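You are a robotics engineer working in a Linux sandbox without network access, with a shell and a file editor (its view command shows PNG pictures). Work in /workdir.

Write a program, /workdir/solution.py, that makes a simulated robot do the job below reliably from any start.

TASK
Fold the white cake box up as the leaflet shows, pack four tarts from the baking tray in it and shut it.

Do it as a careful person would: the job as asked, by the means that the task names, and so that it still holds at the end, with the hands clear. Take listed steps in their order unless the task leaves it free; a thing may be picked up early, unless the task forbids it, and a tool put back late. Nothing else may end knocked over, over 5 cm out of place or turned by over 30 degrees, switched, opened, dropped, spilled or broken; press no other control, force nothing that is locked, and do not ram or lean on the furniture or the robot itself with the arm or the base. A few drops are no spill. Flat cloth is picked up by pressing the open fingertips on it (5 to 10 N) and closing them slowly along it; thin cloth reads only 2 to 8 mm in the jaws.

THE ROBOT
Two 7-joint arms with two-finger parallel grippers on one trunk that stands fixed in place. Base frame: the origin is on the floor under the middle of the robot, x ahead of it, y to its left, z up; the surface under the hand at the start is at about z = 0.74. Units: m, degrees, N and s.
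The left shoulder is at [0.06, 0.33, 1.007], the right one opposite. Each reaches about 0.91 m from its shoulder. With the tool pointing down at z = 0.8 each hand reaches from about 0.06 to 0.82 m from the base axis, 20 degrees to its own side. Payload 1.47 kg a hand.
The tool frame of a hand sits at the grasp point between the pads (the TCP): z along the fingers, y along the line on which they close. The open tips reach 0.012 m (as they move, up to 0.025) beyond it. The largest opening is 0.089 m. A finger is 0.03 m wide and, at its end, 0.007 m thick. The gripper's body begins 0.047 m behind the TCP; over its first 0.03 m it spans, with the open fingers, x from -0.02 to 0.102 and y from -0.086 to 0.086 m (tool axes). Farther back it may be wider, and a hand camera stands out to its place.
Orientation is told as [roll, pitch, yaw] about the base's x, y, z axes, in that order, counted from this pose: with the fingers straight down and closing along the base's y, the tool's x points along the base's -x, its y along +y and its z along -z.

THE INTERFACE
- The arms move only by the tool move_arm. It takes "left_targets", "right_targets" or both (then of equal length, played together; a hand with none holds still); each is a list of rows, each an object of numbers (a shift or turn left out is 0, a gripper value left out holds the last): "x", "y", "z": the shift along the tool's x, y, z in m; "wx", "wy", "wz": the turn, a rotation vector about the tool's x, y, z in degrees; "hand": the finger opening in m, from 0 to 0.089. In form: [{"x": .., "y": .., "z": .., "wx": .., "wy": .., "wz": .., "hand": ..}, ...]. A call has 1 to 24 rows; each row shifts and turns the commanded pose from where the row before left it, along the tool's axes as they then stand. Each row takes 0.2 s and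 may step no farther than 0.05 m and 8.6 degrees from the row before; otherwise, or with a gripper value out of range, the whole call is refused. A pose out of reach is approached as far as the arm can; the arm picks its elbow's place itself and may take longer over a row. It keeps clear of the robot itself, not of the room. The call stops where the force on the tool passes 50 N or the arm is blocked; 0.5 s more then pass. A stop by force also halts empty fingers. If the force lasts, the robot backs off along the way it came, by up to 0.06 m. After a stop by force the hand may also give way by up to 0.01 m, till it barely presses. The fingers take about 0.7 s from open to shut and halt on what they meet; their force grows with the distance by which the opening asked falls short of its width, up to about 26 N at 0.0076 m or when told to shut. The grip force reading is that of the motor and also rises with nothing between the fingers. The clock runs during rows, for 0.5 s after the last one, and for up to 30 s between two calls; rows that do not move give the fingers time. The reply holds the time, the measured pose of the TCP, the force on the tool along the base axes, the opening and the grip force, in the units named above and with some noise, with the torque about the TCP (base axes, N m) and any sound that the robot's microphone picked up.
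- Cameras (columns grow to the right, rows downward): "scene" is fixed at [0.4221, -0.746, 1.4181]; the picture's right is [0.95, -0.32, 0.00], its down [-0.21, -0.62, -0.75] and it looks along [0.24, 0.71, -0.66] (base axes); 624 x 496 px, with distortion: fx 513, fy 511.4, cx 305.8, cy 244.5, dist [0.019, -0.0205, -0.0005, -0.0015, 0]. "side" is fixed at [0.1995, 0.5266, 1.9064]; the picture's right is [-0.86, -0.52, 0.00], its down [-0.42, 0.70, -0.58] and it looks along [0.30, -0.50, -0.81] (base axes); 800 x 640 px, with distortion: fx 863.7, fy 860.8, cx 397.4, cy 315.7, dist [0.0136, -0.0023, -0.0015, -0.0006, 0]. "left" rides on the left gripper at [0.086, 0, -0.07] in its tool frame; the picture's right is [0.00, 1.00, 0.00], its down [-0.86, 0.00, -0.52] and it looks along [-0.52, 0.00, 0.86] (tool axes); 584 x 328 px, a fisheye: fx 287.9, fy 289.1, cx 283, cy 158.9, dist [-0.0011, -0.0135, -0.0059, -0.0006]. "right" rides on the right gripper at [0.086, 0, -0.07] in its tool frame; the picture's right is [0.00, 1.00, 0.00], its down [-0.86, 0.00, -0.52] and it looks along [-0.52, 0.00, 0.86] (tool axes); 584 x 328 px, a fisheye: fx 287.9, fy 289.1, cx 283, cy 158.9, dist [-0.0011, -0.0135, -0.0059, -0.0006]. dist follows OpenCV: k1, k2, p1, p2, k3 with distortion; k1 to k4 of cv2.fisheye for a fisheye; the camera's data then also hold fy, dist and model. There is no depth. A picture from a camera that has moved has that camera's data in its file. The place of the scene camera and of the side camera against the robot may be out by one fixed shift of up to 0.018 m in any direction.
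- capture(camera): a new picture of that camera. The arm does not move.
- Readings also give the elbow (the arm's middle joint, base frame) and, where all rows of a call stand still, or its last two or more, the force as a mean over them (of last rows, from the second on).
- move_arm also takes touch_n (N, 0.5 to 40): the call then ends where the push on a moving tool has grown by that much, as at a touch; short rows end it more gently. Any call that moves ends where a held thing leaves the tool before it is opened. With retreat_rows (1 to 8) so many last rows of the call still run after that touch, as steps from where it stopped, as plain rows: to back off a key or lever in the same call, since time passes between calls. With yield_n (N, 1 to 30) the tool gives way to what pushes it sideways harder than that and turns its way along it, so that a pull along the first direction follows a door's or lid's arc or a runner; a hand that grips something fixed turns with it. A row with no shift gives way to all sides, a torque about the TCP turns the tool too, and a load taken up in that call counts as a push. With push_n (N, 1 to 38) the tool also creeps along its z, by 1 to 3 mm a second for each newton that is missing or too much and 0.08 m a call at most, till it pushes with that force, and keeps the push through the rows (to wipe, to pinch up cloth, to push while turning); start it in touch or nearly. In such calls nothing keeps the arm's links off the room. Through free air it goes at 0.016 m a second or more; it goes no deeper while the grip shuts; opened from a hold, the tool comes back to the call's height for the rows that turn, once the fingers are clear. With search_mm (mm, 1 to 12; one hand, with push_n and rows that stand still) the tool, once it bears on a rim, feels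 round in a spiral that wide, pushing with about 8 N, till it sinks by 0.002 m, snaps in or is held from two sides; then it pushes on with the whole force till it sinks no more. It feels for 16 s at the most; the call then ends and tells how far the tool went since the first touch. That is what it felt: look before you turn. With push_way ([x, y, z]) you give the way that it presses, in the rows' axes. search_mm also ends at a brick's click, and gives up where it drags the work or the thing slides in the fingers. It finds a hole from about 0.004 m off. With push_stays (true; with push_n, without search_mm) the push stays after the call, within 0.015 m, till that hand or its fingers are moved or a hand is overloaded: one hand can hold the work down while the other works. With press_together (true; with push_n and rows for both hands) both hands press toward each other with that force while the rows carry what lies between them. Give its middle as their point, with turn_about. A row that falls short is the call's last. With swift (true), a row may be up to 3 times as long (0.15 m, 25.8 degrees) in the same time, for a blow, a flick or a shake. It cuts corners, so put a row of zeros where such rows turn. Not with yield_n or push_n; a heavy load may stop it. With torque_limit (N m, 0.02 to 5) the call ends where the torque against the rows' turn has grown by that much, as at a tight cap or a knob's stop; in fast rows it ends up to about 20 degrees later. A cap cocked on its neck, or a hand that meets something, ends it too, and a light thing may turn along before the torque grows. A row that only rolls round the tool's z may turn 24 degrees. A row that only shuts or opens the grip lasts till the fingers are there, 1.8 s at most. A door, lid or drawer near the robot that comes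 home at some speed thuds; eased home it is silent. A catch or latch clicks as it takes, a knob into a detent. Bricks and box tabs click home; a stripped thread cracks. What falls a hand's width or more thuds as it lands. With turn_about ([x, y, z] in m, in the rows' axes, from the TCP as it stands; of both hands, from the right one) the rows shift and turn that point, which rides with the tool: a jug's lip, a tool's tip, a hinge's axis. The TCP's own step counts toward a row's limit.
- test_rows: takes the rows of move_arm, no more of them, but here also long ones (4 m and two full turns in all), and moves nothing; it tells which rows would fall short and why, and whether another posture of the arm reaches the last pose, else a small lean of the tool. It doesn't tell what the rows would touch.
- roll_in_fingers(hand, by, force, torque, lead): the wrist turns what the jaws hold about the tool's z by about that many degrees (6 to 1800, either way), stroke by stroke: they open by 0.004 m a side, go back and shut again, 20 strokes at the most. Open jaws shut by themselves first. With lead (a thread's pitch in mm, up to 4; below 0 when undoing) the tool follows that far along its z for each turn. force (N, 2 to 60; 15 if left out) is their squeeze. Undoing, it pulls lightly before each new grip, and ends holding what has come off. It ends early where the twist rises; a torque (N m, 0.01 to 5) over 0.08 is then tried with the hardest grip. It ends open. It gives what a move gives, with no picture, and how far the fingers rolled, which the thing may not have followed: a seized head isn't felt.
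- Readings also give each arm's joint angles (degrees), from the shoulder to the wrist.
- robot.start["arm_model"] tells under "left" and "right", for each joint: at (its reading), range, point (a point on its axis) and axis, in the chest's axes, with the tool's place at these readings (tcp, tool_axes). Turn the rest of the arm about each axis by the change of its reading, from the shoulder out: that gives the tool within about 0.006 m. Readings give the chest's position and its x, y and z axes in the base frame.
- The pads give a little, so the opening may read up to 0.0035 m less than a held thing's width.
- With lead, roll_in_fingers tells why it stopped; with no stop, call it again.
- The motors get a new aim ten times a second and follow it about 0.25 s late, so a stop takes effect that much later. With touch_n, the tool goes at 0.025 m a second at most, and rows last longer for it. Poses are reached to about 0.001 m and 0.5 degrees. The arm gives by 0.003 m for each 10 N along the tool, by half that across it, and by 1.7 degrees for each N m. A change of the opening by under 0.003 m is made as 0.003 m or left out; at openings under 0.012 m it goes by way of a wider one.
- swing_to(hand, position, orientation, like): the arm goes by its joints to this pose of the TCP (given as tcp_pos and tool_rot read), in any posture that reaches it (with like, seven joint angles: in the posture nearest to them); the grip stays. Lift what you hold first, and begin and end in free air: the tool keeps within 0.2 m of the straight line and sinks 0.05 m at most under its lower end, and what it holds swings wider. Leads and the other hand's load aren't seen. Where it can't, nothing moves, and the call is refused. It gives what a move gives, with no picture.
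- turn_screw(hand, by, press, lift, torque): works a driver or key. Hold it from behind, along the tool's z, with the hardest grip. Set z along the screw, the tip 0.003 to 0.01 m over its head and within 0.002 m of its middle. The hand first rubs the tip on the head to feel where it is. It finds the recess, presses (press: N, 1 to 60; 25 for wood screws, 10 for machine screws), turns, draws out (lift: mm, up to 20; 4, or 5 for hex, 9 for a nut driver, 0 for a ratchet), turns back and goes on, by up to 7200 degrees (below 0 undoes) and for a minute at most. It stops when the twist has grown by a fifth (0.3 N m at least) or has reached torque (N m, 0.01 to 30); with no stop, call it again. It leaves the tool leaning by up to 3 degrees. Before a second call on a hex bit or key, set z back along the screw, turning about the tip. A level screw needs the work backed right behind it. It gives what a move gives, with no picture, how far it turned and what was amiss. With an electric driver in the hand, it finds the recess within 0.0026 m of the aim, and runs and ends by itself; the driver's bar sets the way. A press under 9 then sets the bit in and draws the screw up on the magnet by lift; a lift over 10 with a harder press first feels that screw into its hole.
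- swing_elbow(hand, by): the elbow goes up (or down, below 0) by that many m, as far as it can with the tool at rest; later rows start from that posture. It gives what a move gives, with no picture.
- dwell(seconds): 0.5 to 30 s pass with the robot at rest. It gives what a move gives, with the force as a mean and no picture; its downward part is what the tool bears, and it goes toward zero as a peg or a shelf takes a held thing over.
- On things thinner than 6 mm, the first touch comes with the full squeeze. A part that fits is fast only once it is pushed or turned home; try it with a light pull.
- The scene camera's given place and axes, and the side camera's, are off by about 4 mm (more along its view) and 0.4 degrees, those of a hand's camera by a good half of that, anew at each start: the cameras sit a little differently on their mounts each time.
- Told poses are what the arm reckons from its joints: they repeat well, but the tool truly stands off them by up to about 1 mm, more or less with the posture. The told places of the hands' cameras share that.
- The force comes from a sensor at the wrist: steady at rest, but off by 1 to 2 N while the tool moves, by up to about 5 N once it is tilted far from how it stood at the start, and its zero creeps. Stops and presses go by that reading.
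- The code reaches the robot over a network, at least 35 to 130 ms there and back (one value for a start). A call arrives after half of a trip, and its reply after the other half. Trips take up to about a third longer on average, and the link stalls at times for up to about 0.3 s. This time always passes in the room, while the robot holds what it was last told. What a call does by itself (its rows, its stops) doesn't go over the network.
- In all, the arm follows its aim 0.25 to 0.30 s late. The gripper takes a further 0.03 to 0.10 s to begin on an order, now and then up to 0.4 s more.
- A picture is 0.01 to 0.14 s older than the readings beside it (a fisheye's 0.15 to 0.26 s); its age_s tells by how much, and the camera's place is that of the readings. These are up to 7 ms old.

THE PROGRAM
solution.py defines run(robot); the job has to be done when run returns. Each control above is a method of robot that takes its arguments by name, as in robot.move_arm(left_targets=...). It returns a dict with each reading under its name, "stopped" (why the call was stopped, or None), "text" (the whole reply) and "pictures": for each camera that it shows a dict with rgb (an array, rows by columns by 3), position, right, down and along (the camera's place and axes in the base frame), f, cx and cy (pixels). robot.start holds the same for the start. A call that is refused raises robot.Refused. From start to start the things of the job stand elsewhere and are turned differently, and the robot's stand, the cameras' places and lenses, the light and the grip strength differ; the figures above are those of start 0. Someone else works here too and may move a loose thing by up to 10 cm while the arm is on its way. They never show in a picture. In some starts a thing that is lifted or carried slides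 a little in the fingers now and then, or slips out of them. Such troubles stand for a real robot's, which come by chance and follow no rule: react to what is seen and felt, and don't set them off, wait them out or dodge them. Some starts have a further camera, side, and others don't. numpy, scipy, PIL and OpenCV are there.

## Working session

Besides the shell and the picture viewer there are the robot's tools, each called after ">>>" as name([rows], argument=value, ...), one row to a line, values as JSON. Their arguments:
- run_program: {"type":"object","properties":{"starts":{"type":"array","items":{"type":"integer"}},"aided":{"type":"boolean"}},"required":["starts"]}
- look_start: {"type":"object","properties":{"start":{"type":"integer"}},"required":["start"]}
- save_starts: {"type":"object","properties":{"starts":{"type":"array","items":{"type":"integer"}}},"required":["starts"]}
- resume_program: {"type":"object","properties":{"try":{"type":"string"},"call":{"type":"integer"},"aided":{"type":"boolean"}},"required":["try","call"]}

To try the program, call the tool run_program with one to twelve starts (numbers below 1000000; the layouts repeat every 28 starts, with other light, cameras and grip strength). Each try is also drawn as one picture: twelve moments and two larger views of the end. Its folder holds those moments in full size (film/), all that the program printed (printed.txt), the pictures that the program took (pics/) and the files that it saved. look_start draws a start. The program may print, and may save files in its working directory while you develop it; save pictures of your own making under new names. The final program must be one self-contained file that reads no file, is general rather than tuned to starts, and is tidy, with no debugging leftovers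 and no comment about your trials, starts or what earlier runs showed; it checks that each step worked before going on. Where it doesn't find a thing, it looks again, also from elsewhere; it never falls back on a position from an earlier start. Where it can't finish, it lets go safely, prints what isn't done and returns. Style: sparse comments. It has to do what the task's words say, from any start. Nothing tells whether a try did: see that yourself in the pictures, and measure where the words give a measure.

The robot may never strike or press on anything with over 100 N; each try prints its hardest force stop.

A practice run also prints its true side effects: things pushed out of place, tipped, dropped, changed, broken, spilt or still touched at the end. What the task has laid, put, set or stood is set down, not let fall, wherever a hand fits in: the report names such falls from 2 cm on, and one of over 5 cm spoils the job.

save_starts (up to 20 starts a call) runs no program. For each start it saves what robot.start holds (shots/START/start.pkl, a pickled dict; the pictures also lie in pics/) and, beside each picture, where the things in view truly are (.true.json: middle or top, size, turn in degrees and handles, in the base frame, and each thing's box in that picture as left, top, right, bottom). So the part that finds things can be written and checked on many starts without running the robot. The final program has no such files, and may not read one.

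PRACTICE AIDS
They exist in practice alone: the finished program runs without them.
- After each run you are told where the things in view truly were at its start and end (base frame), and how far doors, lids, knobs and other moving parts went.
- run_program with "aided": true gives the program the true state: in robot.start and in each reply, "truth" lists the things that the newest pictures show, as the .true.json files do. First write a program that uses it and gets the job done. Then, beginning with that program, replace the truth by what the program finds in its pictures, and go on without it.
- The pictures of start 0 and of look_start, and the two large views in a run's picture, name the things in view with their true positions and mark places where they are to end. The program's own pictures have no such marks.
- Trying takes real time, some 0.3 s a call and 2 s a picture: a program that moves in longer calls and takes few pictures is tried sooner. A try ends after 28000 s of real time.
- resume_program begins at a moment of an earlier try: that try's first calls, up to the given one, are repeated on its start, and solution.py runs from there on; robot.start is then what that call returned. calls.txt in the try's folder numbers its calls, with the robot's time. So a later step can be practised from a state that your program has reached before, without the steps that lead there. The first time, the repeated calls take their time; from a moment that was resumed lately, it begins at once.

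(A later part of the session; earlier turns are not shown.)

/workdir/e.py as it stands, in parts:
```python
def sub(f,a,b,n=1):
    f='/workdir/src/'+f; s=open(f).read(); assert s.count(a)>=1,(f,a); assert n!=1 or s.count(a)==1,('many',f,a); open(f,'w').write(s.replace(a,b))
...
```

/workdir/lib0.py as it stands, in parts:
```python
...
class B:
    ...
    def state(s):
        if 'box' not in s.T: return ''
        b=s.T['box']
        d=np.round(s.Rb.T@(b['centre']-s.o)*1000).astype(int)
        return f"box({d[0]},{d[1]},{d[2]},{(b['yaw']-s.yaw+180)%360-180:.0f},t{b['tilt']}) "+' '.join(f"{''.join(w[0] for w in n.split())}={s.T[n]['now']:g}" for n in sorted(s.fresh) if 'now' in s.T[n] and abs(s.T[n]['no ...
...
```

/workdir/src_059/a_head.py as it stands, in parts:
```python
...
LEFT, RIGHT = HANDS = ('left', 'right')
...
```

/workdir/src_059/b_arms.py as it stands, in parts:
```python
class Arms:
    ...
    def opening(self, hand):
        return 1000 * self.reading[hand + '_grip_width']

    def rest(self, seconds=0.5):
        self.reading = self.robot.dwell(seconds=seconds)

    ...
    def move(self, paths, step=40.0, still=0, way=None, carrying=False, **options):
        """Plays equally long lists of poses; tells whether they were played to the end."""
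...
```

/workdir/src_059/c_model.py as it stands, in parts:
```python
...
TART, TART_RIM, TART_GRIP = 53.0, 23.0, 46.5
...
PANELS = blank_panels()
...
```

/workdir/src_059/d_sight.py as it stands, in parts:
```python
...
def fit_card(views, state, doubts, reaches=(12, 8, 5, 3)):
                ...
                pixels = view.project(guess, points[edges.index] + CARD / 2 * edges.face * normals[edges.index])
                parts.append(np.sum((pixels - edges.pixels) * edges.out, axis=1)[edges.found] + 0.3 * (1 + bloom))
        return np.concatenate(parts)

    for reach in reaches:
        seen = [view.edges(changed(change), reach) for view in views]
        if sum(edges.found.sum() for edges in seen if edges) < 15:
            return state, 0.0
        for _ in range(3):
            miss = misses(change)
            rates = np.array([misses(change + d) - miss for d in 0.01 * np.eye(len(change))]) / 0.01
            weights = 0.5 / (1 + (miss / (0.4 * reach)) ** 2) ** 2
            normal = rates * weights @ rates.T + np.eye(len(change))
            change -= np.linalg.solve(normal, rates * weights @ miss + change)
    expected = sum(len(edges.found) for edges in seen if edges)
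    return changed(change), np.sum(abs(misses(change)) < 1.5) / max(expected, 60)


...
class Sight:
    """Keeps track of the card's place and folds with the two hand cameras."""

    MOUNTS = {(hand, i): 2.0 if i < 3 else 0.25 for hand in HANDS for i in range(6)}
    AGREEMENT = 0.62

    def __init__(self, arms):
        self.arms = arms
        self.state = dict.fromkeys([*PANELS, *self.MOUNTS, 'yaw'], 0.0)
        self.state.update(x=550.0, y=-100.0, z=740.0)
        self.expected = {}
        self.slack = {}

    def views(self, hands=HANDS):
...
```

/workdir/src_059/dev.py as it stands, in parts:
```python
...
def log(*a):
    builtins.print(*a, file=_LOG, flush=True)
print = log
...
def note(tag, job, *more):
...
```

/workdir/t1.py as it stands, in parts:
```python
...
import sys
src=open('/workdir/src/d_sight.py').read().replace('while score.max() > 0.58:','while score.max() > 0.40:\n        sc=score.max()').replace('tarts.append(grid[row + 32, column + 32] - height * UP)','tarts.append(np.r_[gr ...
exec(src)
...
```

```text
truly, at the end (base frame, m): white cake box middle [0.458, -0.103, 0.738], turned 180.0 degrees; white cake box inside top [0.458, -0.105, 0.739], turned 180.0 degrees; tart middle [0.425, -0.072, 0.752], turned 154.0 degrees; tart middle [0.492, -0.073, 0.752], turned 174.0 degrees; white cake box wall top middle [0.458, -0.02, 0.781], turned to 88.4 degrees (shut 90.0, open 0.0); white cake box lid middle [0.458, -0.11, 0.781], turned to 93.1 degrees (shut 90.0, open 0.0); white cake box lid flap middle [0.458, -0.028, 0.763], turned to 86.3 degrees (shut 90.0, open 0.0); white cake box back wall middle [0.457, -0.191, 0.76], turned to 87.1 degrees (shut 90.0, open 0.0); white cake box front wall middle [0.458, -0.016, 0.76], turned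 to 89.3 degrees (shut 90.0, open 0.0); white cake box inner wall middle [0.458, -0.023, 0.76], turned to 90.6 degrees (shut 90.0, open 0.0); white cake box left back ear middle [0.515, -0.187, 0.76], turned to 89.3 degrees (shut 90.0, open 0.0); white cake box right back ear middle [0.4, -0.187, 0.76], turned to 89.3 degrees (shut 90.0, open 0.0); white cake box left front ear middle [0.513, -0.02, 0.76], turned to 89.5 degrees (shut 90.0, open 0.0); white cake box right front ear middle [0.403, -0.02, 0.76], turned to 89.5 degrees (shut 90.0, open 0.0); white cake box left lid wing middle [0.534, -0.108, 0.764], turned to 90.9 degrees (shut 90.0, open 0.0); white cake box right lid wing middle [0.381, -0.107, 0.764], turned to 91.2 degrees (shut 90.0, open 0.0)
truly, parts that move: white cake box right back ear turns from 90 (shut) to 0 (open) degrees: 0 at the start, -5.4 to 169.2 on the way, 89.3 at the end; white cake box right side turns from 90 (shut) to 0 (open) degrees: 0 at the start, 0 to 137.1 on the way, 89.1 at the end; white cake box right lid wing turns from 90 (shut) to 0 (open) degrees: 0 at the start, -0.2 to 172 on the way, 91.2 at the end; white cake box back wall turns from 90 (shut) to 0 (open) degrees: -0 at the start, -1.8 to 90.6 on the way, 87.1 at the end; white cake box right front ear turns from 90 (shut) to 0 (open) degrees: -0 at the start, -5.4 to 144.8 on the way, 89.5 at the end; white cake box lid turns from 90 (shut) to 0 (open) degrees: 0 at the start, -2.5 to 93.1 on the way, 93.1 at the end; white cake box front wall turns from 90 (shut) to 0 (open) degrees: -0 at the start, -0 to 90.6 on the way, 89.3 at the end; white cake box wall top turns from 90 (shut) to 0 (open) degrees: -0 at the start, -0 to 90.4 on the way, 88.4 at the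 end

start 3021: the program ran to its end; ended at 693 s after 416 calls; force stops 0; side effects: none; picture: runs/060_start3021/film.png
truly, at the start (base frame, m): white cake box middle [0.64, -0.181, 0.733], turned -172.0 degrees; tart middle [0.528, 0.128, 0.748], turned -102.0 degrees; white cake box inside top [0.64, -0.183, 0.734], turned -172.0 degrees; tart middle [0.595, 0.068, 0.748], turned 178.0 degrees; tart middle [0.655, 0.135, 0.748], turned 138.0 degrees; tart middle [0.588, 0.195, 0.748], turned -142.0 degrees; white cake box right side middle [0.537, -0.195, 0.733], turned to 0.0 degrees (shut 90.0, open 0.0); baking tray middle [0.591, 0.132, 0.735], turned 138.0 degrees; white cake box right front ear middle [0.523, -0.086, 0.733], turned to -0.0 degrees (shut 90.0, open 0.0); white cake box right back ear middle [0.552, -0.302, 0.733], turned to 0.0 degrees (shut 90.0, open 0.0); white cake box front wall middle [0.625, -0.074, 0.733], turned to -0.0 degrees (shut 90.0, open 0.0); white cake box back wall middle [0.654, -0.289, 0.733], turned to -0.0 degrees (shut 90.0, open 0.0); white cake box wall top middle [0.622, -0.05, 0.733], turned to -0.0 degrees (shut 90.0, open 0.0); white cake box right lid wing middle [0.576, -0.406, 0.733], turned to 0.0 degrees (shut 90.0, open 0.0); yellow napkin middle [0.605, 0.433, 0.747], its own corners [[0.486, 0.47, 0.735], [0.528, 0.386, 0.732], [0.668, 0.341, 0.734], [0.632, 0.493, 0.735]], 33% lying open; white cake box inner wall middle [0.618, -0.025, 0.733], turned to 0.0 degrees (shut 90.0, open 0.0)
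truly, at the end (base frame, m): white cake box middle [0.457, -0.104, 0.733], turned 180.0 degrees; tart middle [0.423, -0.14, 0.747], turned -103.0 degrees; white cake box inside top [0.457, -0.106, 0.734], turned 180.0 degrees; tart middle [0.489, -0.14, 0.747], turned 178.0 degrees; tart middle [0.424, -0.073, 0.747], turned -141.0 degrees; tart middle [0.49, -0.073, 0.747], turned 139.0 degrees; white cake box wall top middle [0.457, -0.02, 0.776], turned to 86.8 degrees (shut 90.0, open 0.0); white cake box lid middle [0.457, -0.111, 0.775], turned to 93.0 degrees (shut 90.0, open 0.0); white cake box lid flap middle [0.457, -0.029, 0.758], turned to 86.4 degrees (shut 90.0, open 0.0); white cake box back wall middle [0.456, -0.192, 0.754], turned to 87.1 degrees (shut 90.0, open 0.0); white cake box front wall middle [0.457, -0.017, 0.754], turned to 89.3 degrees (shut 90.0, open 0.0); white cake box inner wall middle [0.457, -0.024, 0.755], turned to 92.2 degrees (shut 90.0, open 0.0); white cake box right back ear middle [0.399, -0.187, 0.754], turned to 89.3 degrees (shut 90.0, open 0.0); white cake box left back ear middle [0.514, -0.188, 0.754], turned to 89.3 degrees (shut 90.0, open 0.0); white cake box right front ear middle [0.402, -0.02, 0.755], turned to 89.5 degrees (shut 90.0, open 0.0); white cake box left front ear middle [0.512, -0.021, 0.755], turned to 89.5 degrees (shut 90.0, open 0.0)
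truly, parts that move: white cake box right side turns from 90 (shut) to 0 (open) degrees: 0 at the start, 0 to 137.3 on the way, 89 at the end; white cake box right front ear turns from 90 (shut) to 0 (open) degrees: -0 at the start, -5.8 to 146.1 on the way, 89.5 at the end; white cake box right back ear turns from 90 (shut) to 0 (open) degrees: 0 at the start, -5.8 to 170.3 on the way, 89.3 at the end; white cake box front wall turns from 90 (shut) to 0 (open) degrees: -0 at the start, -0 to 90.6 on the way, 89.3 at the end; white cake box back wall turns from 90 (shut) to 0 (open) degrees: -0 at the start, -2 to 90.6 on the way, 87.1 at the end; white cake box wall top turns from 90 (shut) to 0 (open) degrees: -0 at the start, -0 to 89.1 on the way, 86.8 at the end; white cake box right lid wing turns from 90 (shut) to 0 (open) degrees: 0 at the start, 0 to 172 on the way, 92.3 at the end; white cake box inner wall turns from 90 (shut) to 0 (open) degrees: 0 at the start, 0 to 109.5 on the way, 92.2 at the end

start 3022: the program ran to its end; ended at 652 s after 414 calls; force stops 0; side effects: none; picture: runs/060_start3022/film.png
truly, at the start (base frame, m): white cake box middle [0.613, -0.1, 0.736], turned -173.0 degrees; tart middle [0.596, 0.184, 0.752], turned -4.0 degrees; white cake box inside top [0.614, -0.102, 0.738], turned -173.0 degrees; tart middle [0.586, 0.273, 0.752], turned -84.0 degrees; tart middle [0.685, 0.194, 0.752], turned 36.0 degrees; tart middle [0.675, 0.283, 0.752], turned -44.0 degrees; baking tray middle [0.635, 0.234, 0.739], turned -84.0 degrees; white cake box inner wall middle [0.595, 0.057, 0.736], turned to 0.0 degrees (shut 90.0, open 0.0); white cake box right side middle [0.511, -0.112, 0.736],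 turned to 0.0 degrees (shut 90.0, open 0.0); yellow napkin middle [0.587, 0.513, 0.75], its own corners [[0.472, 0.559, 0.739], [0.508, 0.471, 0.735], [0.644, 0.417, 0.738], [0.619, 0.571, 0.739]], 33% lying open; white cake box wall top middle [0.598, 0.032, 0.736], turned to -0.0 degrees (shut 90.0, open 0.0); white cake box right front ear middle [0.498, -0.002, 0.736], turned to -0.0 degrees (shut 90.0, open 0.0); white cake box right back ear middle [0.523, -0.218, 0.736], turned to 0.0 degrees (shut 90.0, open 0.0); white cake box front wall middle [0.601, 0.008, 0.736], turned to -0.0 degrees (shut 90.0, open 0.0); white cake box left front ear middle [0.703, 0.022, 0.736], turned to -0.0 degrees (shut 90.0, open 0.0); white cake box back wall middle [0.626, -0.207, 0.736], turned to -0.0 degrees (shut 90.0, open 0.0)
truly, at the end (base frame, m): white cake box middle [0.456, -0.102, 0.736], turned 180.0 degrees; tart middle [0.422, -0.137, 0.751], turned -5.0 degrees; white cake box inside top [0.456, -0.104, 0.738], turned 180.0 degrees; tart middle [0.491, -0.137, 0.751], turned 36.0 degrees; tart middle [0.424, -0.07, 0.751], turned -84.0 degrees; tart middle [0.49, -0.071, 0.751], turned -44.0 degrees; white cake box wall top middle [0.456, -0.019, 0.779], turned to 88.2 degrees (shut 90.0, open 0.0); white cake box lid middle [0.456, -0.109, 0.779], turned to 93.1 degrees (shut 90.0, open 0.0); white cake box lid flap middle [0.456, -0.027, 0.762], turned to 86.4 degrees (shut 90.0, open 0.0); white cake box back wall middle [0.456, -0.19, 0.758], turned to 87.1 degrees (shut 90.0, open 0.0); white cake box front wall middle [0.457, -0.015, 0.758], turned to 89.3 degrees (shut 90.0, open 0.0); white cake box inner wall middle [0.456, -0.022, 0.758], turned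 to 90.8 degrees (shut 90.0, open 0.0); white cake box left front ear middle [0.511, -0.019, 0.758], turned to 89.5 degrees (shut 90.0, open 0.0); white cake box left back ear middle [0.513, -0.186, 0.758], turned to 89.3 degrees (shut 90.0, open 0.0); white cake box right front ear middle [0.402, -0.019, 0.758], turned to 89.5 degrees (shut 90.0, open 0.0); white cake box right back ear middle [0.398, -0.185, 0.758], turned to 89.3 degrees (shut 90.0, open 0.0)
truly, parts that move: white cake box inner wall turns from 90 (shut) to 0 (open) degrees: 0 at the start, 0 to 107.9 on the way, 90.8 at the end; white cake box right side turns from 90 (shut) to 0 (open) degrees: 0 at the start, 0 to 137.4 on the way, 89 at the end; white cake box wall top turns from 90 (shut) to 0 (open) degrees: -0 at the start, -0 to 98.9 on the way, 88.2 at the end; white cake box right front ear turns from 90 (shut) to 0 (open) degrees: -0 at the start, -6 to 145.1 on the way, 89.5 at the end; white cake box right back ear turns from 90 (shut) to 0 (open) degrees: 0 at the start, -6 to 170.4 on the way, 89.3 at the end; white cake box front wall turns from 90 (shut) to 0 (open) degrees: -0 at the start, -0 to 90.6 on the way, 89.3 at the end; white cake box left front ear turns from 90 (shut) to 0 (open) degrees: -0 at the start, -0.9 to 145.9 on the way, 89.5 at the end; white cake box back wall turns from 90 (shut) to 0 (open) degrees: -0 at the start, -2 to 90.6 on the way, 87.1 at the end

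start 3023: the program ran to its end; ended at 701 s after 433 calls; force stops 0; side effects: none; picture: runs/060_start3023/film.png
truly, at the start (base frame, m): white cake box middle [0.674, -0.151, 0.742], turned 143.0 degrees; tart middle [0.734, 0.278, 0.757], turned -171.0 degrees; white cake box inside top [0.673, -0.152, 0.743], turned 143.0 degrees; tart middle [0.648, 0.249, 0.757], turned -131.0 degrees; tart middle [0.763, 0.193, 0.757], turned 109.0 degrees; tart middle [0.678, 0.163, 0.757], turned 149.0 degrees; white cake box right back ear middle [0.527, -0.175, 0.742], turned to 0.0 degrees (shut 90.0, open 0.0); white cake box right side middle [0.592, -0.089, 0.742], turned to 0.0 degrees (shut 90.0, open 0.0); white cake box right lid wing middle [0.47, -0.265, 0.742], turned to 0.0 degrees (shut 90.0, open 0.0); white cake box back wall middle [0.609, -0.237, 0.742], turned to -0.0 degrees (shut 90.0, open 0.0); white cake box lid middle [0.546, -0.319, 0.742], turned to 0.0 degrees (shut 90.0, open 0.0); white cake box right front ear middle [0.658, -0.001, 0.742], turned to -0.0 degrees (shut 90.0, open 0.0); white cake box front wall middle [0.739, -0.065, 0.742], turned to -0.0 degrees (shut 90.0, open 0.0); white cake box lid flap middle [0.487, -0.398, 0.742], turned to 0.0 degrees (shut 90.0, open 0.0); yellow napkin middle [0.635, 0.5, 0.756], its own corners [[0.516, 0.536, 0.745], [0.559, 0.452, 0.741], [0.699, 0.408, 0.743], [0.662, 0.56, 0.745]], 33% lying open; white cake box left back ear middle [0.691, -0.299, 0.742], turned to 0.0 degrees (shut 90.0, open 0.0)
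truly, at the end (base frame, m): white cake box middle [0.454, -0.104, 0.742], turned -180.0 degrees; tart middle [0.423, -0.139, 0.756], turned 149.0 degrees; white cake box inside top [0.454, -0.105, 0.743], turned -180.0 degrees; tart middle [0.487, -0.14, 0.756], turned -133.0 degrees; tart middle [0.421, -0.072, 0.756], turned 171.0 degrees; tart middle [0.486, -0.073, 0.756], turned -171.0 degrees; white cake box wall top middle [0.454, -0.02, 0.785], turned to 88.9 degrees (shut 90.0, open 0.0); white cake box lid middle [0.454, -0.111, 0.784], turned to 93.1 degrees (shut 90.0, open 0.0); white cake box lid flap middle [0.454, -0.029, 0.767], turned to 86.3 degrees (shut 90.0, open 0.0); white cake box back wall middle [0.454, -0.191, 0.763], turned to 87.1 degrees (shut 90.0, open 0.0); white cake box front wall middle [0.454, -0.017, 0.763], turned to 89.3 degrees (shut 90.0, open 0.0); white cake box inner wall middle [0.454, -0.024, 0.764], turned to 90.1 degrees (shut 90.0, open 0.0); white cake box right back ear middle [0.397, -0.187, 0.764], turned to 89.3 degrees (shut 90.0, open 0.0); white cake box left back ear middle [0.512, -0.187, 0.764], turned to 89.3 degrees (shut 90.0, open 0.0); white cake box right front ear middle [0.399, -0.02, 0.764], turned to 89.5 degrees (shut 90.0, open 0.0); white cake box left front ear middle [0.508, -0.02, 0.764], turned to 89.5 degrees (shut 90.0, open 0.0)
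truly, parts that move: white cake box right back ear turns from 90 (shut) to 0 (open) degrees: 0 at the start, -4.6 to 172 on the way, 89.3 at the end; white cake box right side turns from 90 (shut) to 0 (open) degrees: 0 at the start, 0 to 136.9 on the way, 89.1 at the end; white cake box right lid wing turns from 90 (shut) to 0 (open) degrees: 0 at the start, -0.1 to 172 on the way, 91.8 at the end; white cake box back wall turns from 90 (shut) to 0 (open) degrees: -0 at the start, -2.1 to 90.6 on the way, 87.1 at the end; white cake box lid turns from 90 (shut) to 0 (open) degrees: 0 at the start, -1.3 to 93.1 on the way, 93.1 at the end; white cake box right front ear turns from 90 (shut) to 0 (open) degrees: -0 at the start, -4.6 to 145.3 on the way, 89.5 at the end; white cake box front wall turns from 90 (shut) to 0 (open) degrees: -0 at the start, -0 to 90.6 on the way, 89.3 at the end; white cake box lid flap turns from 90 (shut) to 0 (open) degrees: 0 at the start, -21.1 to 111.2 on the way, 86.3 at the end
```

```bash
cd /workdir && ./L 060 'Trouble|DONE|Trace|thud' | cut -c1-160; for d in runs/060_start30*; do echo -n "$(basename $d) "; grep packed $d/log.txt | tail -1 | sed 's/.*\[\[/[[/' ; done; echo; grep -h " took" runs/060*/log.txt runs/057*/log.txt | awk '{print $NF}' | sort -n | sed -n '1p;$p' ; grep -h "fit q" runs/060*/log.txt | sed 's/.*fit q\([0-9.]*\).*/\1/' | sort -n | head -12 | tr '\n' ' '; grep -h "   !" runs/060*/log.txt | cut -c1-150 | sed 's/[0-9]\+/N/g' | sort | uniq -c | sort -rn | head
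```

```text
#### 060_start3013 06:48:43 calls 419
DONE 672s
#### 060_start3014 06:48:43 calls 436
DONE 713s
#### 060_start3015 06:48:43 calls 417
DONE 659s
#### 060_start3016 06:48:43 calls 420
DONE 696s
#### 060_start3017 06:48:43 calls 480
DONE 742s
#### 060_start3018 06:48:43 calls 412
DONE 652s
#### 060_start3019 06:48:43 calls 413
DONE 639s
#### 060_start3020 06:48:43 calls 426
DONE 710s
#### 060_start3021 06:48:43 calls 416
DONE 693s
#### 060_start3022 06:48:43 calls 414
DONE 652s
#### 060_start3023 06:48:43 calls 433
DONE 701s
#### 060_start39 06:48:43 calls 46
Trouble with "lay the blank ready": the baking tray lies in the way of the blank.
Trouble with "lay the blank ready": the baking tray lies in the way of the blank.
Trouble with "lay the blank ready": the baking tray lies in the way of the blank.
Trouble with "lay the blank ready": the baking tray lies in the way of the blank.
NOT DONE lay the blank ready
060_start3013 [[34.0, 36.0], [-32.0, 36.0], [34.0, -31.0], [-32.0, -30.0]]
060_start3014 [[35.0, 36.0], [34.0, -29.0], [-31.0, 35.0], [-33.0, -31.0]]
060_start3015 [[-32.0, 35.0], [32.0, 35.0], [32.0, -31.0], [-34.0, -30.0]]
060_start3016 [[33.0, 35.0], [34.0, -30.0], [-30.0, 35.0], [-31.0, -31.0]]
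060_start3017 [[32.0, 35.0], [33.0, -30.0], [-32.0, 35.0], [-33.0, -30.0]]
060_start3018 [[32.0, 35.0], [32.0, -29.0], [-33.0, 37.0], [-32.0, -30.0]]
060_start3019 [[32.0, 34.0], [-34.0, 36.0], [32.0, -31.0], [-34.0, -30.0]]
060_start3020 [[-33.0, 35.0], [34.0, 35.0], [34.0, -30.0], [-33.0, -30.0]]
060_start3021 [[-32.0, 36.0], [33.0, 36.0], [34.0, -31.0], [-32.0, -31.0]]
060_start3022 [[34.0, 36.0], [-34.0, 35.0], [33.0, -30.0], [-34.0, -30.0]]
060_start3023 [[32.0, 34.0], [-32.0, 35.0], [33.0, -32.0], [-31.0, -31.0]]

1.3
6.8
0.64 0.69 0.71 0.75 0.75 0.75 0.76 0.76 0.77 0.77 0.77 0.77      19    ! N stopped in row N (left hand): the held thing left the tool
     11    ! N heard: click, click
      2    ! N stopped in row N (right hand): the held thing left the tool
```

```bash
cd /workdir && grep " took" runs/060*/log.txt runs/057*/log.txt runs/055*/log.txt | awk '{print $NF, $(NF-1), $1}' | sort -n | tail -8;  grep " holds" runs/060*/log.txt runs/057*/log.txt runs/055*/log.txt | awk '{print $NF, $(NF-1), $1}' | sort -n | tail -8; grep -E -B3 -A2 "fit q0.(6|7[0-2])" runs/060*/log.txt | cut -c10-220; grep -B2 -A3 "right hand): the held" runs/060*/log.txt | cut -c10-200
```

```text
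5.1 48.4 runs/057_start2018/log.txt:378
5.6 48.3 runs/060_start3013/log.txt:321
5.6 48.7 runs/055_start1073/log.txt:300
5.8 48.8 runs/057_start2019/log.txt:352
5.9 45.2 runs/055_start6/log.txt:311
6.1 48.8 runs/057_start2019/log.txt:289
6.5 48.4 runs/055_start6/log.txt:352
6.8 48.7 runs/060_start3016/log.txt:300
3.8 2.26 runs/055_start55/log.txt:386
4.0 1.99 runs/057_start2016/log.txt:324
4.0 2.09 runs/060_start3015/log.txt:365
4.0 2.2 runs/055_start12/log.txt:322
4.2 2.05 runs/057_start2017/log.txt:372
4.9 2.06 runs/060_start3021/log.txt:363
5.1 1.89 runs/055_start7/log.txt:373
5.7 2.1 runs/055_start6/log.txt:313
start3013/log.txt-382 hold L(-1,-82,46)F(3,-2,10) R(0,318,51)F(-1,-1,1) box(-1,2,0) 
start3013/log.txt-384 lid R(0,40,112)F(-1,-1,2) box(-1,2,0) bw=91 l=39 
start3013/log.txt-387 lid L(-1,-153,175)F(0,0,0) R(-0,40,74)F(-1,-1,3) box(-1,2,0) lbe=90 l=59 rbe=90 
start3013/log.txt:389   fit q0.64 (457,-107,180) err(-0.5,0.7,-0.5,0.3) bw~92/91 l~57/59
start3013/log.txt-391 take L(0,-58,103)F(0,-1,1)w47.5 box(-0,1,0) l=65 
start3013/log.txt-394 flap L(-1,-57,95)F(-0,-2,1)w44.8 R(-1,103,28)F(-1,3,-0) box(-0,-0,0) l=68 lf=63 

start3017/log.txt-443 hold L(-2,-83,46)F(3,-3,10) R(1,318,48)F(1,0,-0) box(-1,1,0) 
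start3017/log.txt-445 lid R(-1,40,110)F(-0,1,1) box(-1,1,0) bw=91 l=40 
start3017/log.txt-448 lid L(0,-153,175)F(0,-0,-1) R(-1,40,73)F(0,0,2) box(-1,1,0) lbe=90 l=59 rbe=90 
start3017/log.txt:450   fit q0.71 (455,-108,180) err(-1.5,-0.4,-0.3,0.5) bw~93/91 l~56/59
start3017/log.txt-452 take L(-0,-58,102)F(0,0,1)w47.5 box(-2,-1,0) l=65 
start3017/log.txt-455 flap L(-0,-58,95)F(1,-1,1)w44.9 R(-0,103,28)F(1,1,0) box(-2,-0,0) l=68 lf=58 

start3023/log.txt-396 hold L(-0,-82,47)F(3,-1,11) R(-0,318,50)F(0,0,0) box(-1,0,0) 
start3023/log.txt-398 lid R(0,40,110)F(1,1,1) box(-1,0,0) bw=91 l=39 
start3023/log.txt-401 lid L(1,-153,175)F(0,0,0) R(-0,41,73)F(1,1,2) box(-1,-1,0) l=59 
start3023/log.txt:403   fit q0.69 (454,-108,180) err(-0.2,-0.7,0.1,-0.1) bw~92/91 l~57/59
start3023/log.txt-405 take L(-0,-58,103)F(0,1,1)w46.9 box(-0,-2,-0) l=64 
start3023/log.txt-408 flap L(-0,-58,94)F(-0,-1,0)w44.1 R(-0,103,29)F(-0,2,0) box(-1,0,-0) l=68 lf=60 
start3014/log.txt-192 pinch L(-34,-69,34)F(1,0,2)w37.6 box(-2,2,-1) iw=28 wt=88 
start3014/log.txt-193 pinch L(-35,-70,22)F(-0,2,4)w33.6 box(-2,2,-1) fw=88 iw=36 wt=98 
start3014/log.txt:   ! 194 stopped in row 3 (right hand): the held thing left the tool
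start3014/log.txt-195 freed R(-1,87,78)F(0,0,0)w88.7 box(-2,5,-1) iw=38 lbe=88 rbe=88 
start3014/log.txt-196 pinch L(-36,-75,13)F(-1,0,5)w26.4 box(-2,2,-1) iw=58 
start3014/log.txt-197 pinch box(-2,-0,-1) fw=91 iw=67 lfe=90 ls=89 rs=89 wt=91 

start3015/log.txt-182 pinch L(-36,-69,34)F(1,-0,3)w35.6 box(0,0,0) fw=90 iw=50 wt=66 
start3015/log.txt-183 pinch L(-36,-71,23)F(0,0,5)w30.8 box(0,0,0) iw=68 wt=69 
start3015/log.txt:   ! 184 stopped in row 3 (right hand): the held thing left the tool
start3015/log.txt-185 freed R(0,87,78)F(0,1,-1)w88.8 box(0,0,0) lbe=87 ls=88 rbe=88 rs=88 
start3015/log.txt-   ! 186 stopped in row 4 (left hand): the held thing left the tool
start3015/log.txt-187 pinch L(-36,-77,11)F(0,-0,3)w24.8 box(-1,0,0) iw=75 lfe=92 rfe=92 wt=85 
```

```bash
cd /workdir && python3 - <<'E'
import glob,re,numpy as np
R=[]
for f in sorted(glob.glob('runs/05[57]*/log.txt')+glob.glob('runs/060*/log.txt')):
    row=[]
    for l in open(f):
        if ' took' in l: w,F=map(float,l.split()[-2:])
        if ' holds' in l:
            m=re.search(r'L\(.*?\)F\(.*?\)w([\d.]+)',l); row.append((w,F,float(m[1]) if m else np.nan,float(l.split()[-1])))
    R+=row
    if row and max(r[1] for r in row)>4.9: print(f[5:-8],row)
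R=np.array(R); print(len(R)); print(np.nanpercentile(R,[0,5,25,50,75,95,100],axis=0).round(1))
E
```

```text
055_start1073 [(48.7, 5.6, 47.9, 0.1), (47.3, 2.8, 47.3, 2.6), (47.3, 2.8, 47.3, 2.7), (47.6, 2.5, 47.6, 3.0), (47.3, 2.5, 47.3, 2.7)]
055_start6 [(45.2, 5.9, 45.2, 5.7), (46.8, 3.7, 46.8, 3.6), (48.4, 6.5, 46.8, 2.8), (46.3, 3.6, 46.3, 2.4)]
057_start2018 [(47.6, 2.3, 47.6, 2.7), (47.6, 2.2, 47.6, 2.7), (47.6, 2.1, 47.6, 1.5), (48.4, 5.1, 47.6, 2.2)]
057_start2019 [(48.8, 6.1, 47.1, 1.4), (47.6, 2.0, 47.6, 2.7), (47.6, 1.8, 47.6, 2.1), (48.8, 5.8, 46.0, 0.1), (47.1, 2.7, 47.1, 2.6)]
060_start3013 [(46.7, 3.3, 46.7, 3.8), (48.3, 5.6, 47.5, 2.0), (47.3, 3.8, 47.3, 3.5), (46.7, 3.0, 46.7, 3.4)]
060_start3016 [(48.7, 6.8, 46.8, 2.9), (47.6, 3.8, 47.3, 1.7), (45.1, 3.2, 45.1, 3.4), (46.8, 3.0, 46.8, 2.5)]
142
[[45.1  1.3 45.1  0. ]
 [45.6  1.8 45.6  1.6]
 [46.9  2.3 46.9  2.2]
 [47.3  2.7 47.3  2.6]
 [47.6  3.3 47.6  3. ]
 [48.3  5.1 48.   3.8]
 [48.8  6.8 48.3  5.7]]
```

```bash
cd /workdir && grep -h "Trouble" runs/04*/log.txt runs/05*/log.txt runs/06*/log.txt | sort | uniq -c | sort -rn; for d in runs/05[57]* runs/060*; do n=$(grep -c " close" $d/log.txt); m=$(grep -c " slid" $d/log.txt); k=$(grep -c " took" $d/log.txt); echo -n "$(basename $d):$m/$n/$k "; done; echo; grep -E " close| down| took| holds| set |packed" runs/060_start3014/log.txt runs/060_start3023/log.txt | cut -c15-190
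```

```text
     32 Trouble with "roll the front wall over and lock it": a place is out of reach.
     20 Trouble with "fold the wings and the flap": a place is out of reach.
      9 Trouble with letting go: a place is out of reach.
      5 Trouble with "pack four tarts": the tarts do not come to stand in their places.
      5 Trouble with "pack four tarts": no further tart is to be seen.
      5 Trouble with "fold up the first side": the edge slipped off the finger.
      4 Trouble with "lay the blank ready": the baking tray lies in the way of the blank.
      4 Trouble with "lay the blank ready": a place is out of reach.
      3 Trouble with "shut the lid": the lid does not lie shut.
      1 Trouble with "roll the front wall over and lock it": the box is not to be seen.
      1 Trouble with "roll the front wall over and lock it": the box has moved.
      1 Trouble with "lay the blank ready": the blank does not slide.
      1 Trouble with "lay the blank ready": a hand met something in its way.
      1 Trouble with "fold up the front wall": a hand met something in its way.
      1 Trouble with "fold up the back wall": a hand met something in its way.
055_start1073:2/5/5 055_start12:2/4/4 055_start13:2/4/4 055_start28:4/4/4 055_start33:2/40/3 055_start40:2/4/4 055_start49:5/4/4 055_start50:2/4/4 055_start55:3/5/4 055_start6:3/4/4 055_start7:2/5/4 055_start8:2/4/4 057_start2014:2/4/4 057_start2015:3/4/4 057_start2016:4/4/4 057_start2017:2/5/4 057_start2018:2/4/4 057_start2019:1/5/5 057_start2020:2/4/4 057_start2021:2/5/4 057_start2022:3/4/4 057_start2023:2/4/4 057_start2024:2/5/4 057_start33:2/4/4 060_start3013:2/4/4 060_start3014:3/5/4 060_start3015:2/4/4 060_start3016:2/4/4 060_start3017:6/5/5 060_start3018:2/4/4 060_start3019:2/4/4 060_start3020:2/5/4 060_start3021:2/4/4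 060_start3022:2/4/4 060_start3023:3/4/4 060_start39:0/0/0 
3014/log.txt:300 packed L(18,3,135)F(0,-0,0)w65.5 R(-60,213,229)F(0,0,0) box(1,-2,0)  []
3014/log.txt:305 close L(-183,-325,50)F(0,-0,0)w65.5 box(1,-2,0)  [array([30.5, 12.6,  0. ])]
3014/log.txt:310 packed L(18,6,135)F(-0,-0,-0)w65.5 box(2,-1,0)  []
3014/log.txt:315 close L(-235,-252,50)F(0,0,0)w65.5 box(2,-1,0)  [array([1.1, 2.5, 0. ])]
3014/log.txt:317 down L(-237,-255,13)F(0,0,0)w65.5 box(2,-1,0)  [-236. -255.    0.]
3014/log.txt:318 took box(2,-1,0)  47.1 2.7
3014/log.txt:321 holds L(34,-157,66)F(0,-0,-0)w47.1 box(2,-1,0)  2.18 2.8
3014/log.txt:325 set L(34,35,12)F(0,-0,0)w47.1 box(1,-1,0) 
3014/log.txt:331 packed L(19,6,135)F(0,-0,0)w64.4 box(2,-1,0)  [[36.0, 36.0]]
3014/log.txt:336 close L(-211,-334,50)F(0,0,0)w67.3 box(2,-1,0)  [array([1.4, 3.1, 0. ])]
3014/log.txt:338 down L(-213,-337,13)F(0,0,0)w67.3 box(2,-1,0)  [-213. -337.    0.]
3014/log.txt:339 took box(2,-1,0)  47.7 2.0
3014/log.txt:341 holds L(-32,-157,65)F(0,0,0)w47.7 box(2,-1,0)  2.23 2.4
3014/log.txt:345 set L(-32,35,11)F(0,-0,0)w47.7 box(1,-1,0) 
3014/log.txt:351 packed L(18,5,135)F(0,0,0)w65.9 box(1,-2,0)  [[35.0, 35.0], [-31.0, 35.0]]
3014/log.txt:356 close L(-255,-376,50)F(0,0,0)w65.9 box(1,-2,0)  [array([3.2, 4.5, 0. ])]
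3014/log.txt:358 down L(-258,-381,13)F(0,-0,0)w65.9 box(1,-2,0)  [-258. -381.    0.]
3014/log.txt:359 took box(1,-2,0)  47.7 2.2
3014/log.txt:362 holds L(34,-157,65)F(0,-0,-0)w47.7 box(1,-2,0)  2.29 2.5
3014/log.txt:366 set L(33,-31,12)F(-0,0,0)w47.7 box(2,-1,0) 
3014/log.txt:372 packed L(18,5,135)F(0,0,0)w67.3 box(1,-1,0)  [[35.0, 36.0], [-31.0, 35.0], [34.0, -28.0]]
3014/log.txt:377 close L(-311,-303,50)F(0,0,0)w67.3 box(1,-1,0)  [array([1. , 3.8, 0. ])]
3014/log.txt:379 down L(-311,-308,13)F(-0,0,0)w67.3 box(1,-1,0)  [-311. -307.    0.]
3014/log.txt:380 took box(1,-1,0)  47.7 2.2
3014/log.txt:383 holds L(-33,-157,66)F(0,-0,-0)w47.7 box(1,-1,0)  2.1 2.4
3014/log.txt:387 set L(-33,-32,13)F(0,0,0)w47.7 box(1,0,0) 
3014/log.txt:393 packed L(18,4,135)F(0,-0,0)w64.4 box(1,-1,0)  [[35.0, 36.0], [34.0, -29.0], [-31.0, 35.0], [-33.0, -31.0]]
3023/log.txt:303 packed L(18,6,135)F(0,0,0)w66.1 R(-59,216,229)F(0,0,0) box(-1,1,-0)  []
3023/log.txt:310 close L(-224,-271,50)F(-0,0,-0)w66.1 box(-1,1,-0)  [array([ 1.4, -1.5,  0. ])]
3023/log.txt:312 down L(-225,-270,14)F(0,-0,-0)w66.1 box(-1,1,-0)  [-225. -270.    0.]
3023/log.txt:313 took box(-1,1,-0)  46.5 2.3
3023/log.txt:316 holds L(33,-156,68)F(-0,0,-1)w46.5 box(-1,1,-0)  2.08 2.3
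3023/log.txt:320 set L(32,35,14)F(0,0,-1)w46.5 box(-0,1,-0) 
3023/log.txt:326 packed L(16,6,136)F(0,0,-0)w66.1 box(-0,1,-0)  [[32.0, 34.0]]
3023/log.txt:331 close L(-194,-355,50)F(0,-0,-0)w66.1 box(-0,1,-0)  [array([1.5, 0.4, 0. ])]
3023/log.txt:333 down L(-195,-356,13)F(0,-0,0)w66.1 box(-0,1,-0)  [-195. -356.    0.]
3023/log.txt:334 took box(-0,1,-0)  47.3 2.2
3023/log.txt:336 holds L(-33,-157,67)F(0,-0,-1)w47.3 box(-0,1,-0)  2.05 2.0
3023/log.txt:340 set L(-33,36,13)F(0,-0,-0)w47.3 box(-0,1,-0) 
3023/log.txt:346 packed L(17,5,136)F(-0,0,-0)w67.2 box(-1,1,-0)  [[31.0, 34.0], [-32.0, 35.0]]
3023/log.txt:351 close L(-310,-301,50)F(0,0,-0)w67.2 box(-1,1,-0)  [array([ 0.7, -1.4,  0. ])]
3023/log.txt:353 down L(-311,-299,13)F(0,-0,-0)w67.2 box(-1,1,-0)  [-311. -299.    0.]
3023/log.txt:354 took box(-1,1,-0)  46.9 2.7
3023/log.txt:357 holds L(33,-155,66)F(0,0,-1)w46.9 box(-1,1,-0)  2.02 2.3
3023/log.txt:361 set L(32,-31,13)F(0,0,-1)w46.9 box(-0,2,-0) 
3023/log.txt:367 packed L(16,5,135)F(0,0,-1)w66.5 box(-1,1,-0)  [[31.0, 34.0], [33.0, -32.0], [-33.0, 36.0]]
3023/log.txt:374 close L(-279,-385,50)F(0,0,-0)w66.5 box(-1,1,-0)  [array([ 1.5, -0.4,  0. ])]
3023/log.txt:376 down L(-281,-384,14)F(0,-0,0)w66.5 box(-1,1,-0)  [-281. -384.    0.]
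3023/log.txt:377 took box(-1,1,-0)  47.3 3.1
3023/log.txt:380 holds L(-33,-155,67)F(0,0,-1)w47.3 box(-1,1,-0)  2.16 2.7
3023/log.txt:384 set L(-32,-31,12)F(-0,0,-0)w47.3 box(-0,0,-0) 
3023/log.txt:390 packed L(18,6,135)F(-0,-0,0)w64.4 box(-0,1,-0)  [[32.0, 34.0], [-32.0, 35.0], [33.0, -32.0], [-31.0, -31.0]]
```

```bash
cd /workdir && for r in 060_start3017 057_start2019 055_start1073; do echo $r; sed -n '/pack four/,/shut the lid/p' runs/$r/log.txt | grep -v "fit q" | grep -E -B3 -A5 "holds.* 0\.[0-9]$" | cut -c1-170; done
```

```text
060_start3017
407 down L(-247,-334,13)F(0,0,0)w66.0 box(0,0,0)  [-247. -334.    0.]
408 took box(0,0,0)  46.9 3.4
   ! 409 stopped in row 8 (left hand): the held thing left the tool
411 holds L(-33,-157,66)F(0,-0,-0)w46.0 box(0,0,0)  0.69 0.0
417 packed L(19,6,135)F(0,-0,-0)w66.0 box(0,0,0)  [[32.0, 35.0], [32.0, -30.0], [-32.0, 36.0]]
422 close L(-206,-300,50)F(0,-1,0)w66.0 box(0,0,0)  [array([1.7, 0.1, 0. ])]
424 down L(-207,-300,13)F(0,-0,0)w66.0 box(0,0,0)  [-207. -300.    0.]
425 took box(0,0,0)  47.3 2.4
427 holds L(-33,-157,66)F(0,-0,-1)w47.3 box(0,0,0)  1.96 2.2
057_start2019
   ! 352 stopped in row 1 (left hand): the held thing left the tool
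352 took box(-0,-0,0)  48.8 5.8
   ! 353 stopped in row 4 (left hand): the held thing left the tool
356 holds L(-34,-157,66)F(0,0,-0)w46.0 box(-0,-0,0)  0.76 0.1
362 packed L(19,6,134)F(0,0,-0)w66.0 box(-0,-0,0)  [[33.0, 36.0], [-33.0, 33.0], [31.0, -30.0]]
367 close L(-200,-429,50)F(0,0,0)w66.0 box(-0,-0,0)  [array([1.5, 1.1, 0. ])]
369 down L(-202,-431,13)F(0,0,0)w66.0 box(-0,-0,0)  [-202. -430.    0.]
370 took box(-0,-0,0)  47.1 2.7
373 holds L(-34,-158,67)F(0,0,-1)w47.1 box(-0,-0,0)  2.13 2.6
055_start1073
   ! 300 stopped in row 1 (left hand): the held thing left the tool
300 took box(0,0,0)  48.7 5.6
   ! 301 stopped in row 5 (left hand): the held thing left the tool
303 holds L(33,-157,66)F(0,0,1)w47.9 box(0,0,0)  0.73 0.1
309 packed L(17,6,135)F(-0,0,1)w66.1 box(0,0,0)  []
314 close L(-85,-314,50)F(-0,-0,1)w66.1 box(0,0,0)  [-1.4  0.9  0. ]
316 down L(-84,-315,13)F(-0,0,1)w66.1 box(0,0,0)  [ -83. -315.    0.]
   ! 317 stopped in row 5 (left hand): the held thing left the tool
   ! 318 stopped in row 1 (left hand): the held thing left the tool
```

```bash
cd /workdir && grep -E -B7 -A2 "^352 took" runs/057_start2019/log.txt | cut -c1-150; sed -n 345,356p runs/057_start2019/calls.txt | tr '\n' ';'; echo; grep -E -B7 -A14 "^300 took" runs/055_start1073/log.txt | cut -c1-150;  grep -E -B7 -A3 "^300 took" runs/060_start3016/log.txt | cut -c1-150; grep -E -B7 -A3 "^311 took" runs/055_start6/log.txt | cut -c1-150
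```

```text
337 set L(31,-30,12)F(-0,0,1)w47.1 box(1,0,0) 
342   fit q0.95 (455,-108,180) err(-0.2,-0.3,-0.4,0.1)
343 packed L(17,5,134)F(1,0,-0)w66.0 box(-0,-0,0)  [[-32.0, 34.0], [33.0, 36.0], [31.0, -31.0]]
348 close L(-202,-429,50)F(0,0,-0)w66.0 box(-0,-0,0)  [array([0.8, 0.9, 0. ])]
350 down L(-202,-430,13)F(0,0,0)w66.0 box(-0,-0,0)  [-202. -430.    0.]
   ! 351 stopped in row 5 (left hand): the held thing left the tool
   ! 352 stopped in row 1 (left hand): the held thing left the tool
352 took box(-0,-0,0)  48.8 5.8
   ! 353 stopped in row 4 (left hand): the held thing left the tool
356 holds L(-34,-157,66)F(0,0,-0)w46.0 box(-0,-0,0)  0.76 0.1
345 581.0 s capture;346 583.3 s move_arm;347 584.6 s move_arm;348 584.7 s capture;349 586.1 s move_arm;350 588.4 s move_arm;351 590.5 s move_arm;352 592.0 s move_arm;353 593.4 s move_arm;354 599.0 s move_arm;355 599.8 s move_arm;356 600.0 s capture;
== 286 484s pack four tarts
290   fit q0.96 (455,-107,180) err(0.1,0.1,-0.9,0.2) bw~24/24 lf~50 rbe~89/87 rlw~91
291 packed L(18,4,134)F(0,0,1)w65.5 R(-59,214,230)F(2,-1,-0) box(0,0,0)  []
296 close L(-90,-324,50)F(0,-0,1)w65.5 box(0,0,0)  [-0.2  1.1  0. ]
298 down L(-90,-325,13)F(-0,-0,1)w65.5 box(0,0,0)  [ -89. -325.    0.]
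   ! 299 stopped in row 5 (left hand): the held thing left the tool
   ! 300 stopped in row 1 (left hand): the held thing left the tool
300 took box(0,0,0)  48.7 5.6
   ! 301 stopped in row 5 (left hand): the held thing left the tool
303 holds L(33,-157,66)F(0,0,1)w47.9 box(0,0,0)  0.73 0.1
308   fit q0.96 (455,-107,180) err(0.0,0.1,-0.9,0.1)
309 packed L(17,6,135)F(-0,0,1)w66.1 box(0,0,0)  []
314 close L(-85,-314,50)F(-0,-0,1)w66.1 box(0,0,0)  [-1.4  0.9  0. ]
316 down L(-84,-315,13)F(-0,0,1)w66.1 box(0,0,0)  [ -83. -315.    0.]
   ! 317 stopped in row 5 (left hand): the held thing left the tool
   ! 318 stopped in row 1 (left hand): the held thing left the tool
319 took box(0,0,0)  47.3 2.8
321 holds L(33,-157,65)F(0,0,1)w47.3 box(0,0,0)  2.07 2.6
323   fit q0.95 (455,-106,180) err(0.1,0.5,-0.9,0.1)
325 set L(33,36,13)F(1,-1,3)w47.3 box(0,1,0) 
330   fit q0.96 (455,-107,180) err(-0.2,0.1,-0.9,0.1)
331 packed L(17,5,135)F(-0,-0,1)w64.4 box(-0,0,0)  [[32.0, 36.0]]
== 284 479s pack four tarts
288   fit q0.98 (455,-108,180) err(0.8,0.0,-0.6,-0.1) lf~51 rbe~89/87 rlw~91
289 packed L(16,5,135)F(-0,0,-0)w66.1 R(-61,214,229)F(0,0,-0) box(1,0,-0)  []
296 close L(-187,-206,50)F(-0,0,-0)w66.1 box(1,0,-0)  [array([0.8, 0.7, 0. ])]
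298 down L(-188,-206,13)F(-0,0,-0)w66.1 box(1,0,-0)  [-188. -206.    0.]
   ! 299 stopped in row 5 (left hand): the held thing left the tool
   ! 300 stopped in row 1 (left hand): the held thing left the tool
300 took box(1,0,-0)  48.7 6.8
302 holds L(34,-156,66)F(-0,0,-0)w46.8 box(1,0,-0)  2.15 2.9
304   fit q0.98 (455,-107,180) err(0.9,0.6,-0.6,-0.1)
306 set L(33,35,12)F(-0,0,0)w46.8 box(1,1,-0) 
298   fit q0.92 (454,-106,181) err(0.9,1.8,0.1,-0.6) lf~40/51
298 creased L(-0,6,170)F(0,0,-0) R(-132,258,203)F(1,0,0) box(1,2,-1) llw=91 
== 298 474s pack four tarts
302   fit q0.99 (453,-108,181) err(-0.1,-0.2,0.1,-0.6) bw~24/24 lf~51 rbe~89/87 rlw~91
303 packed L(16,4,135)F(0,0,-1)w66.0 R(-61,212,229)F(0,-0,-0) box(-0,-0,-1)  []
308 close L(-125,-198,50)F(0,0,-1)w66.0 box(-0,-0,-1)  [0.5 0.2 0. ]
310 down L(-126,-198,13)F(0,0,-1)w66.0 box(-0,-0,-1)  [-126. -198.    0.]
311 took box(-0,-0,-1)  45.2 5.9
313 holds L(33,-157,67)F(0,0,-1)w45.2 box(-0,-0,-1)  2.1 5.7
315   fit q0.99 (453,-108,181) err(0.4,0.0,0.1,-0.5)
317 set L(33,35,13)F(0,-0,-0)w45.2 box(0,0,-1) 
```

```bash
cd /workdir && python3 - <<'E'
from e import *
sub('g_pack.py',"""        for _ in range(3):
            if arms.opening(LEFT) > TART_GRIP + 2.5:
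                arms.move({LEFT: [grip]}, still=2)
""","""        for _ in range(3):
            note('shut', self, round(arms.opening(LEFT), 1), arms.reading['left_grip_force'])
            arms.rest(1)
            if arms.opening(LEFT) < TART_GRIP + 2.5:
                break
            arms.move({LEFT: [grip]}, still=2)
""")
sub('d_sight.py',"""        self.state = dict.fromkeys([*PANELS, *self.MOUNTS, 'yaw'], 0.0)
        self.state.update(x=550.0, y=-100.0, z=740.0)
""","""        self.state = {**dict.fromkeys([*PANELS, *self.MOUNTS, 'yaw'], 0.0), **self.SEARCH_MIDDLE}
""")
sub('d_sight.py',"""    AGREEMENT = 0.62
""","""    SEARCH_MIDDLE = {'x': 550.0, 'y': -100.0, 'z': 740.0}
    AGREEMENT = 0.62
""")
E
./mk from=060_start3016:"pack four" until="shut the lid"
```

```text
060_start3016 284
```

>>> resume_program(try="060_start3016", call=284, aided=true)

```text
start 3016: the program ran to its end; ended at 623 s after 99 calls; force stops 0; side effects: none; picture: runs/061_start3016/film.png
truly, at the start (base frame, m): white cake box middle [0.631, -0.171, 0.736], turned -163.0 degrees; tart middle [0.64, 0.098, 0.751], turned -17.0 degrees; white cake box inside top [0.632, -0.172, 0.738], turned -163.0 degrees; tart middle [0.726, 0.071, 0.751], turned 63.0 degrees; tart middle [0.753, 0.157, 0.751], turned 103.0 degrees; tart middle [0.667, 0.184, 0.751], turned 23.0 degrees; white cake box right front ear middle [0.501, -0.095, 0.736], turned to -0.0 degrees (shut 90.0, open 0.0); white cake box right side middle [0.533, -0.201, 0.736], turned to 0.0 degrees (shut 90.0, open 0.0); white cake box front wall middle [0.6, -0.067, 0.736], turned to -0.0 degrees (shut 90.0, open 0.0); white cake box wall top middle [0.592, -0.043, 0.736], turned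 to -0.0 degrees (shut 90.0, open 0.0); white cake box inner wall middle [0.585, -0.02, 0.736], turned to 0.0 degrees (shut 90.0, open 0.0); white cake box right back ear middle [0.564, -0.303, 0.736], turned to 0.0 degrees (shut 90.0, open 0.0); yellow napkin middle [0.654, 0.419, 0.75], its own corners [[0.538, 0.463, 0.739], [0.575, 0.376, 0.735], [0.712, 0.323, 0.737], [0.686, 0.477, 0.739]], 33% lying open; baking tray middle [0.697, 0.127, 0.739], turned -17.0 degrees; white cake box back wall middle [0.663, -0.274, 0.736], turned to -0.0 degrees (shut 90.0, open 0.0); white cake box left front ear middle [0.698, -0.035, 0.736], turned to -0.0 degrees (shut 90.0, open 0.0)
truly, at the end (base frame, m): white cake box middle [0.454, -0.108, 0.736], turned -180.0 degrees; tart middle [0.421, -0.143, 0.75], turned -17.0 degrees; white cake box inside top [0.454, -0.11, 0.738], turned -180.0 degrees; tart middle [0.485, -0.143, 0.75], turned 21.0 degrees; tart middle [0.421, -0.078, 0.75], turned 122.0 degrees; tart middle [0.485, -0.077, 0.75], turned 163.0 degrees; white cake box wall top middle [0.454, -0.024, 0.779], turned to 88.0 degrees (shut 90.0, open 0.0); white cake box right side middle [0.372, -0.108, 0.758], turned to 89.1 degrees (shut 90.0, open 0.0); white cake box inner wall middle [0.454, -0.028, 0.758], turned to 91.0 degrees (shut 90.0, open 0.0); white cake box right back ear middle [0.397, -0.193, 0.758], turned to 86.8 degrees (shut 90.0, open 0.0); white cake box front wall middle [0.454, -0.021, 0.758], turned to 89.3 degrees (shut 90.0, open 0.0); white cake box right front ear middle [0.399, -0.025, 0.758], turned to 89.5 degrees (shut 90.0, open 0.0); white cake box left side middle [0.536, -0.108, 0.758], turned to 89.0 degrees (shut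 90.0, open 0.0); white cake box left back ear middle [0.512, -0.192, 0.758], turned to 87.9 degrees (shut 90.0, open 0.0); white cake box left front ear middle [0.509, -0.024, 0.758], turned to 89.5 degrees (shut 90.0, open 0.0); white cake box back wall middle [0.454, -0.214, 0.745], turned to 24.4 degrees (shut 90.0, open 0.0)
truly, parts that move: white cake box right front ear turns from 90 (shut) to 0 (open) degrees: -0 at the start, -6.6 to 147.1 on the way, 89.5 at the end; white cake box right side turns from 90 (shut) to 0 (open) degrees: 0 at the start, 0 to 137.8 on the way, 89.1 at the end; white cake box front wall turns from 90 (shut) to 0 (open) degrees: -0 at the start, -0 to 90.6 on the way, 89.3 at the end; white cake box wall top turns from 90 (shut) to 0 (open) degrees: -0 at the start, -0 to 98.3 on the way, 88 at the end; white cake box inner wall turns from 90 (shut) to 0 (open) degrees: 0 at the start, 0 to 108.2 on the way, 91 at the end; white cake box right back ear turns from 90 (shut) to 0 (open) degrees: 0 at the start, -6.6 to 169.3 on the way, 86.8 at the end; white cake box back wall turns from 90 (shut) to 0 (open) degrees: -0 at the start, -2.1 to 68.7 on the way, 24.4 at the end; white cake box left front ear turns from 90 (shut) to 0 (open) degrees: -0 at the start, -0.2 to 146.8 on the way, 89.5 at the end
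```

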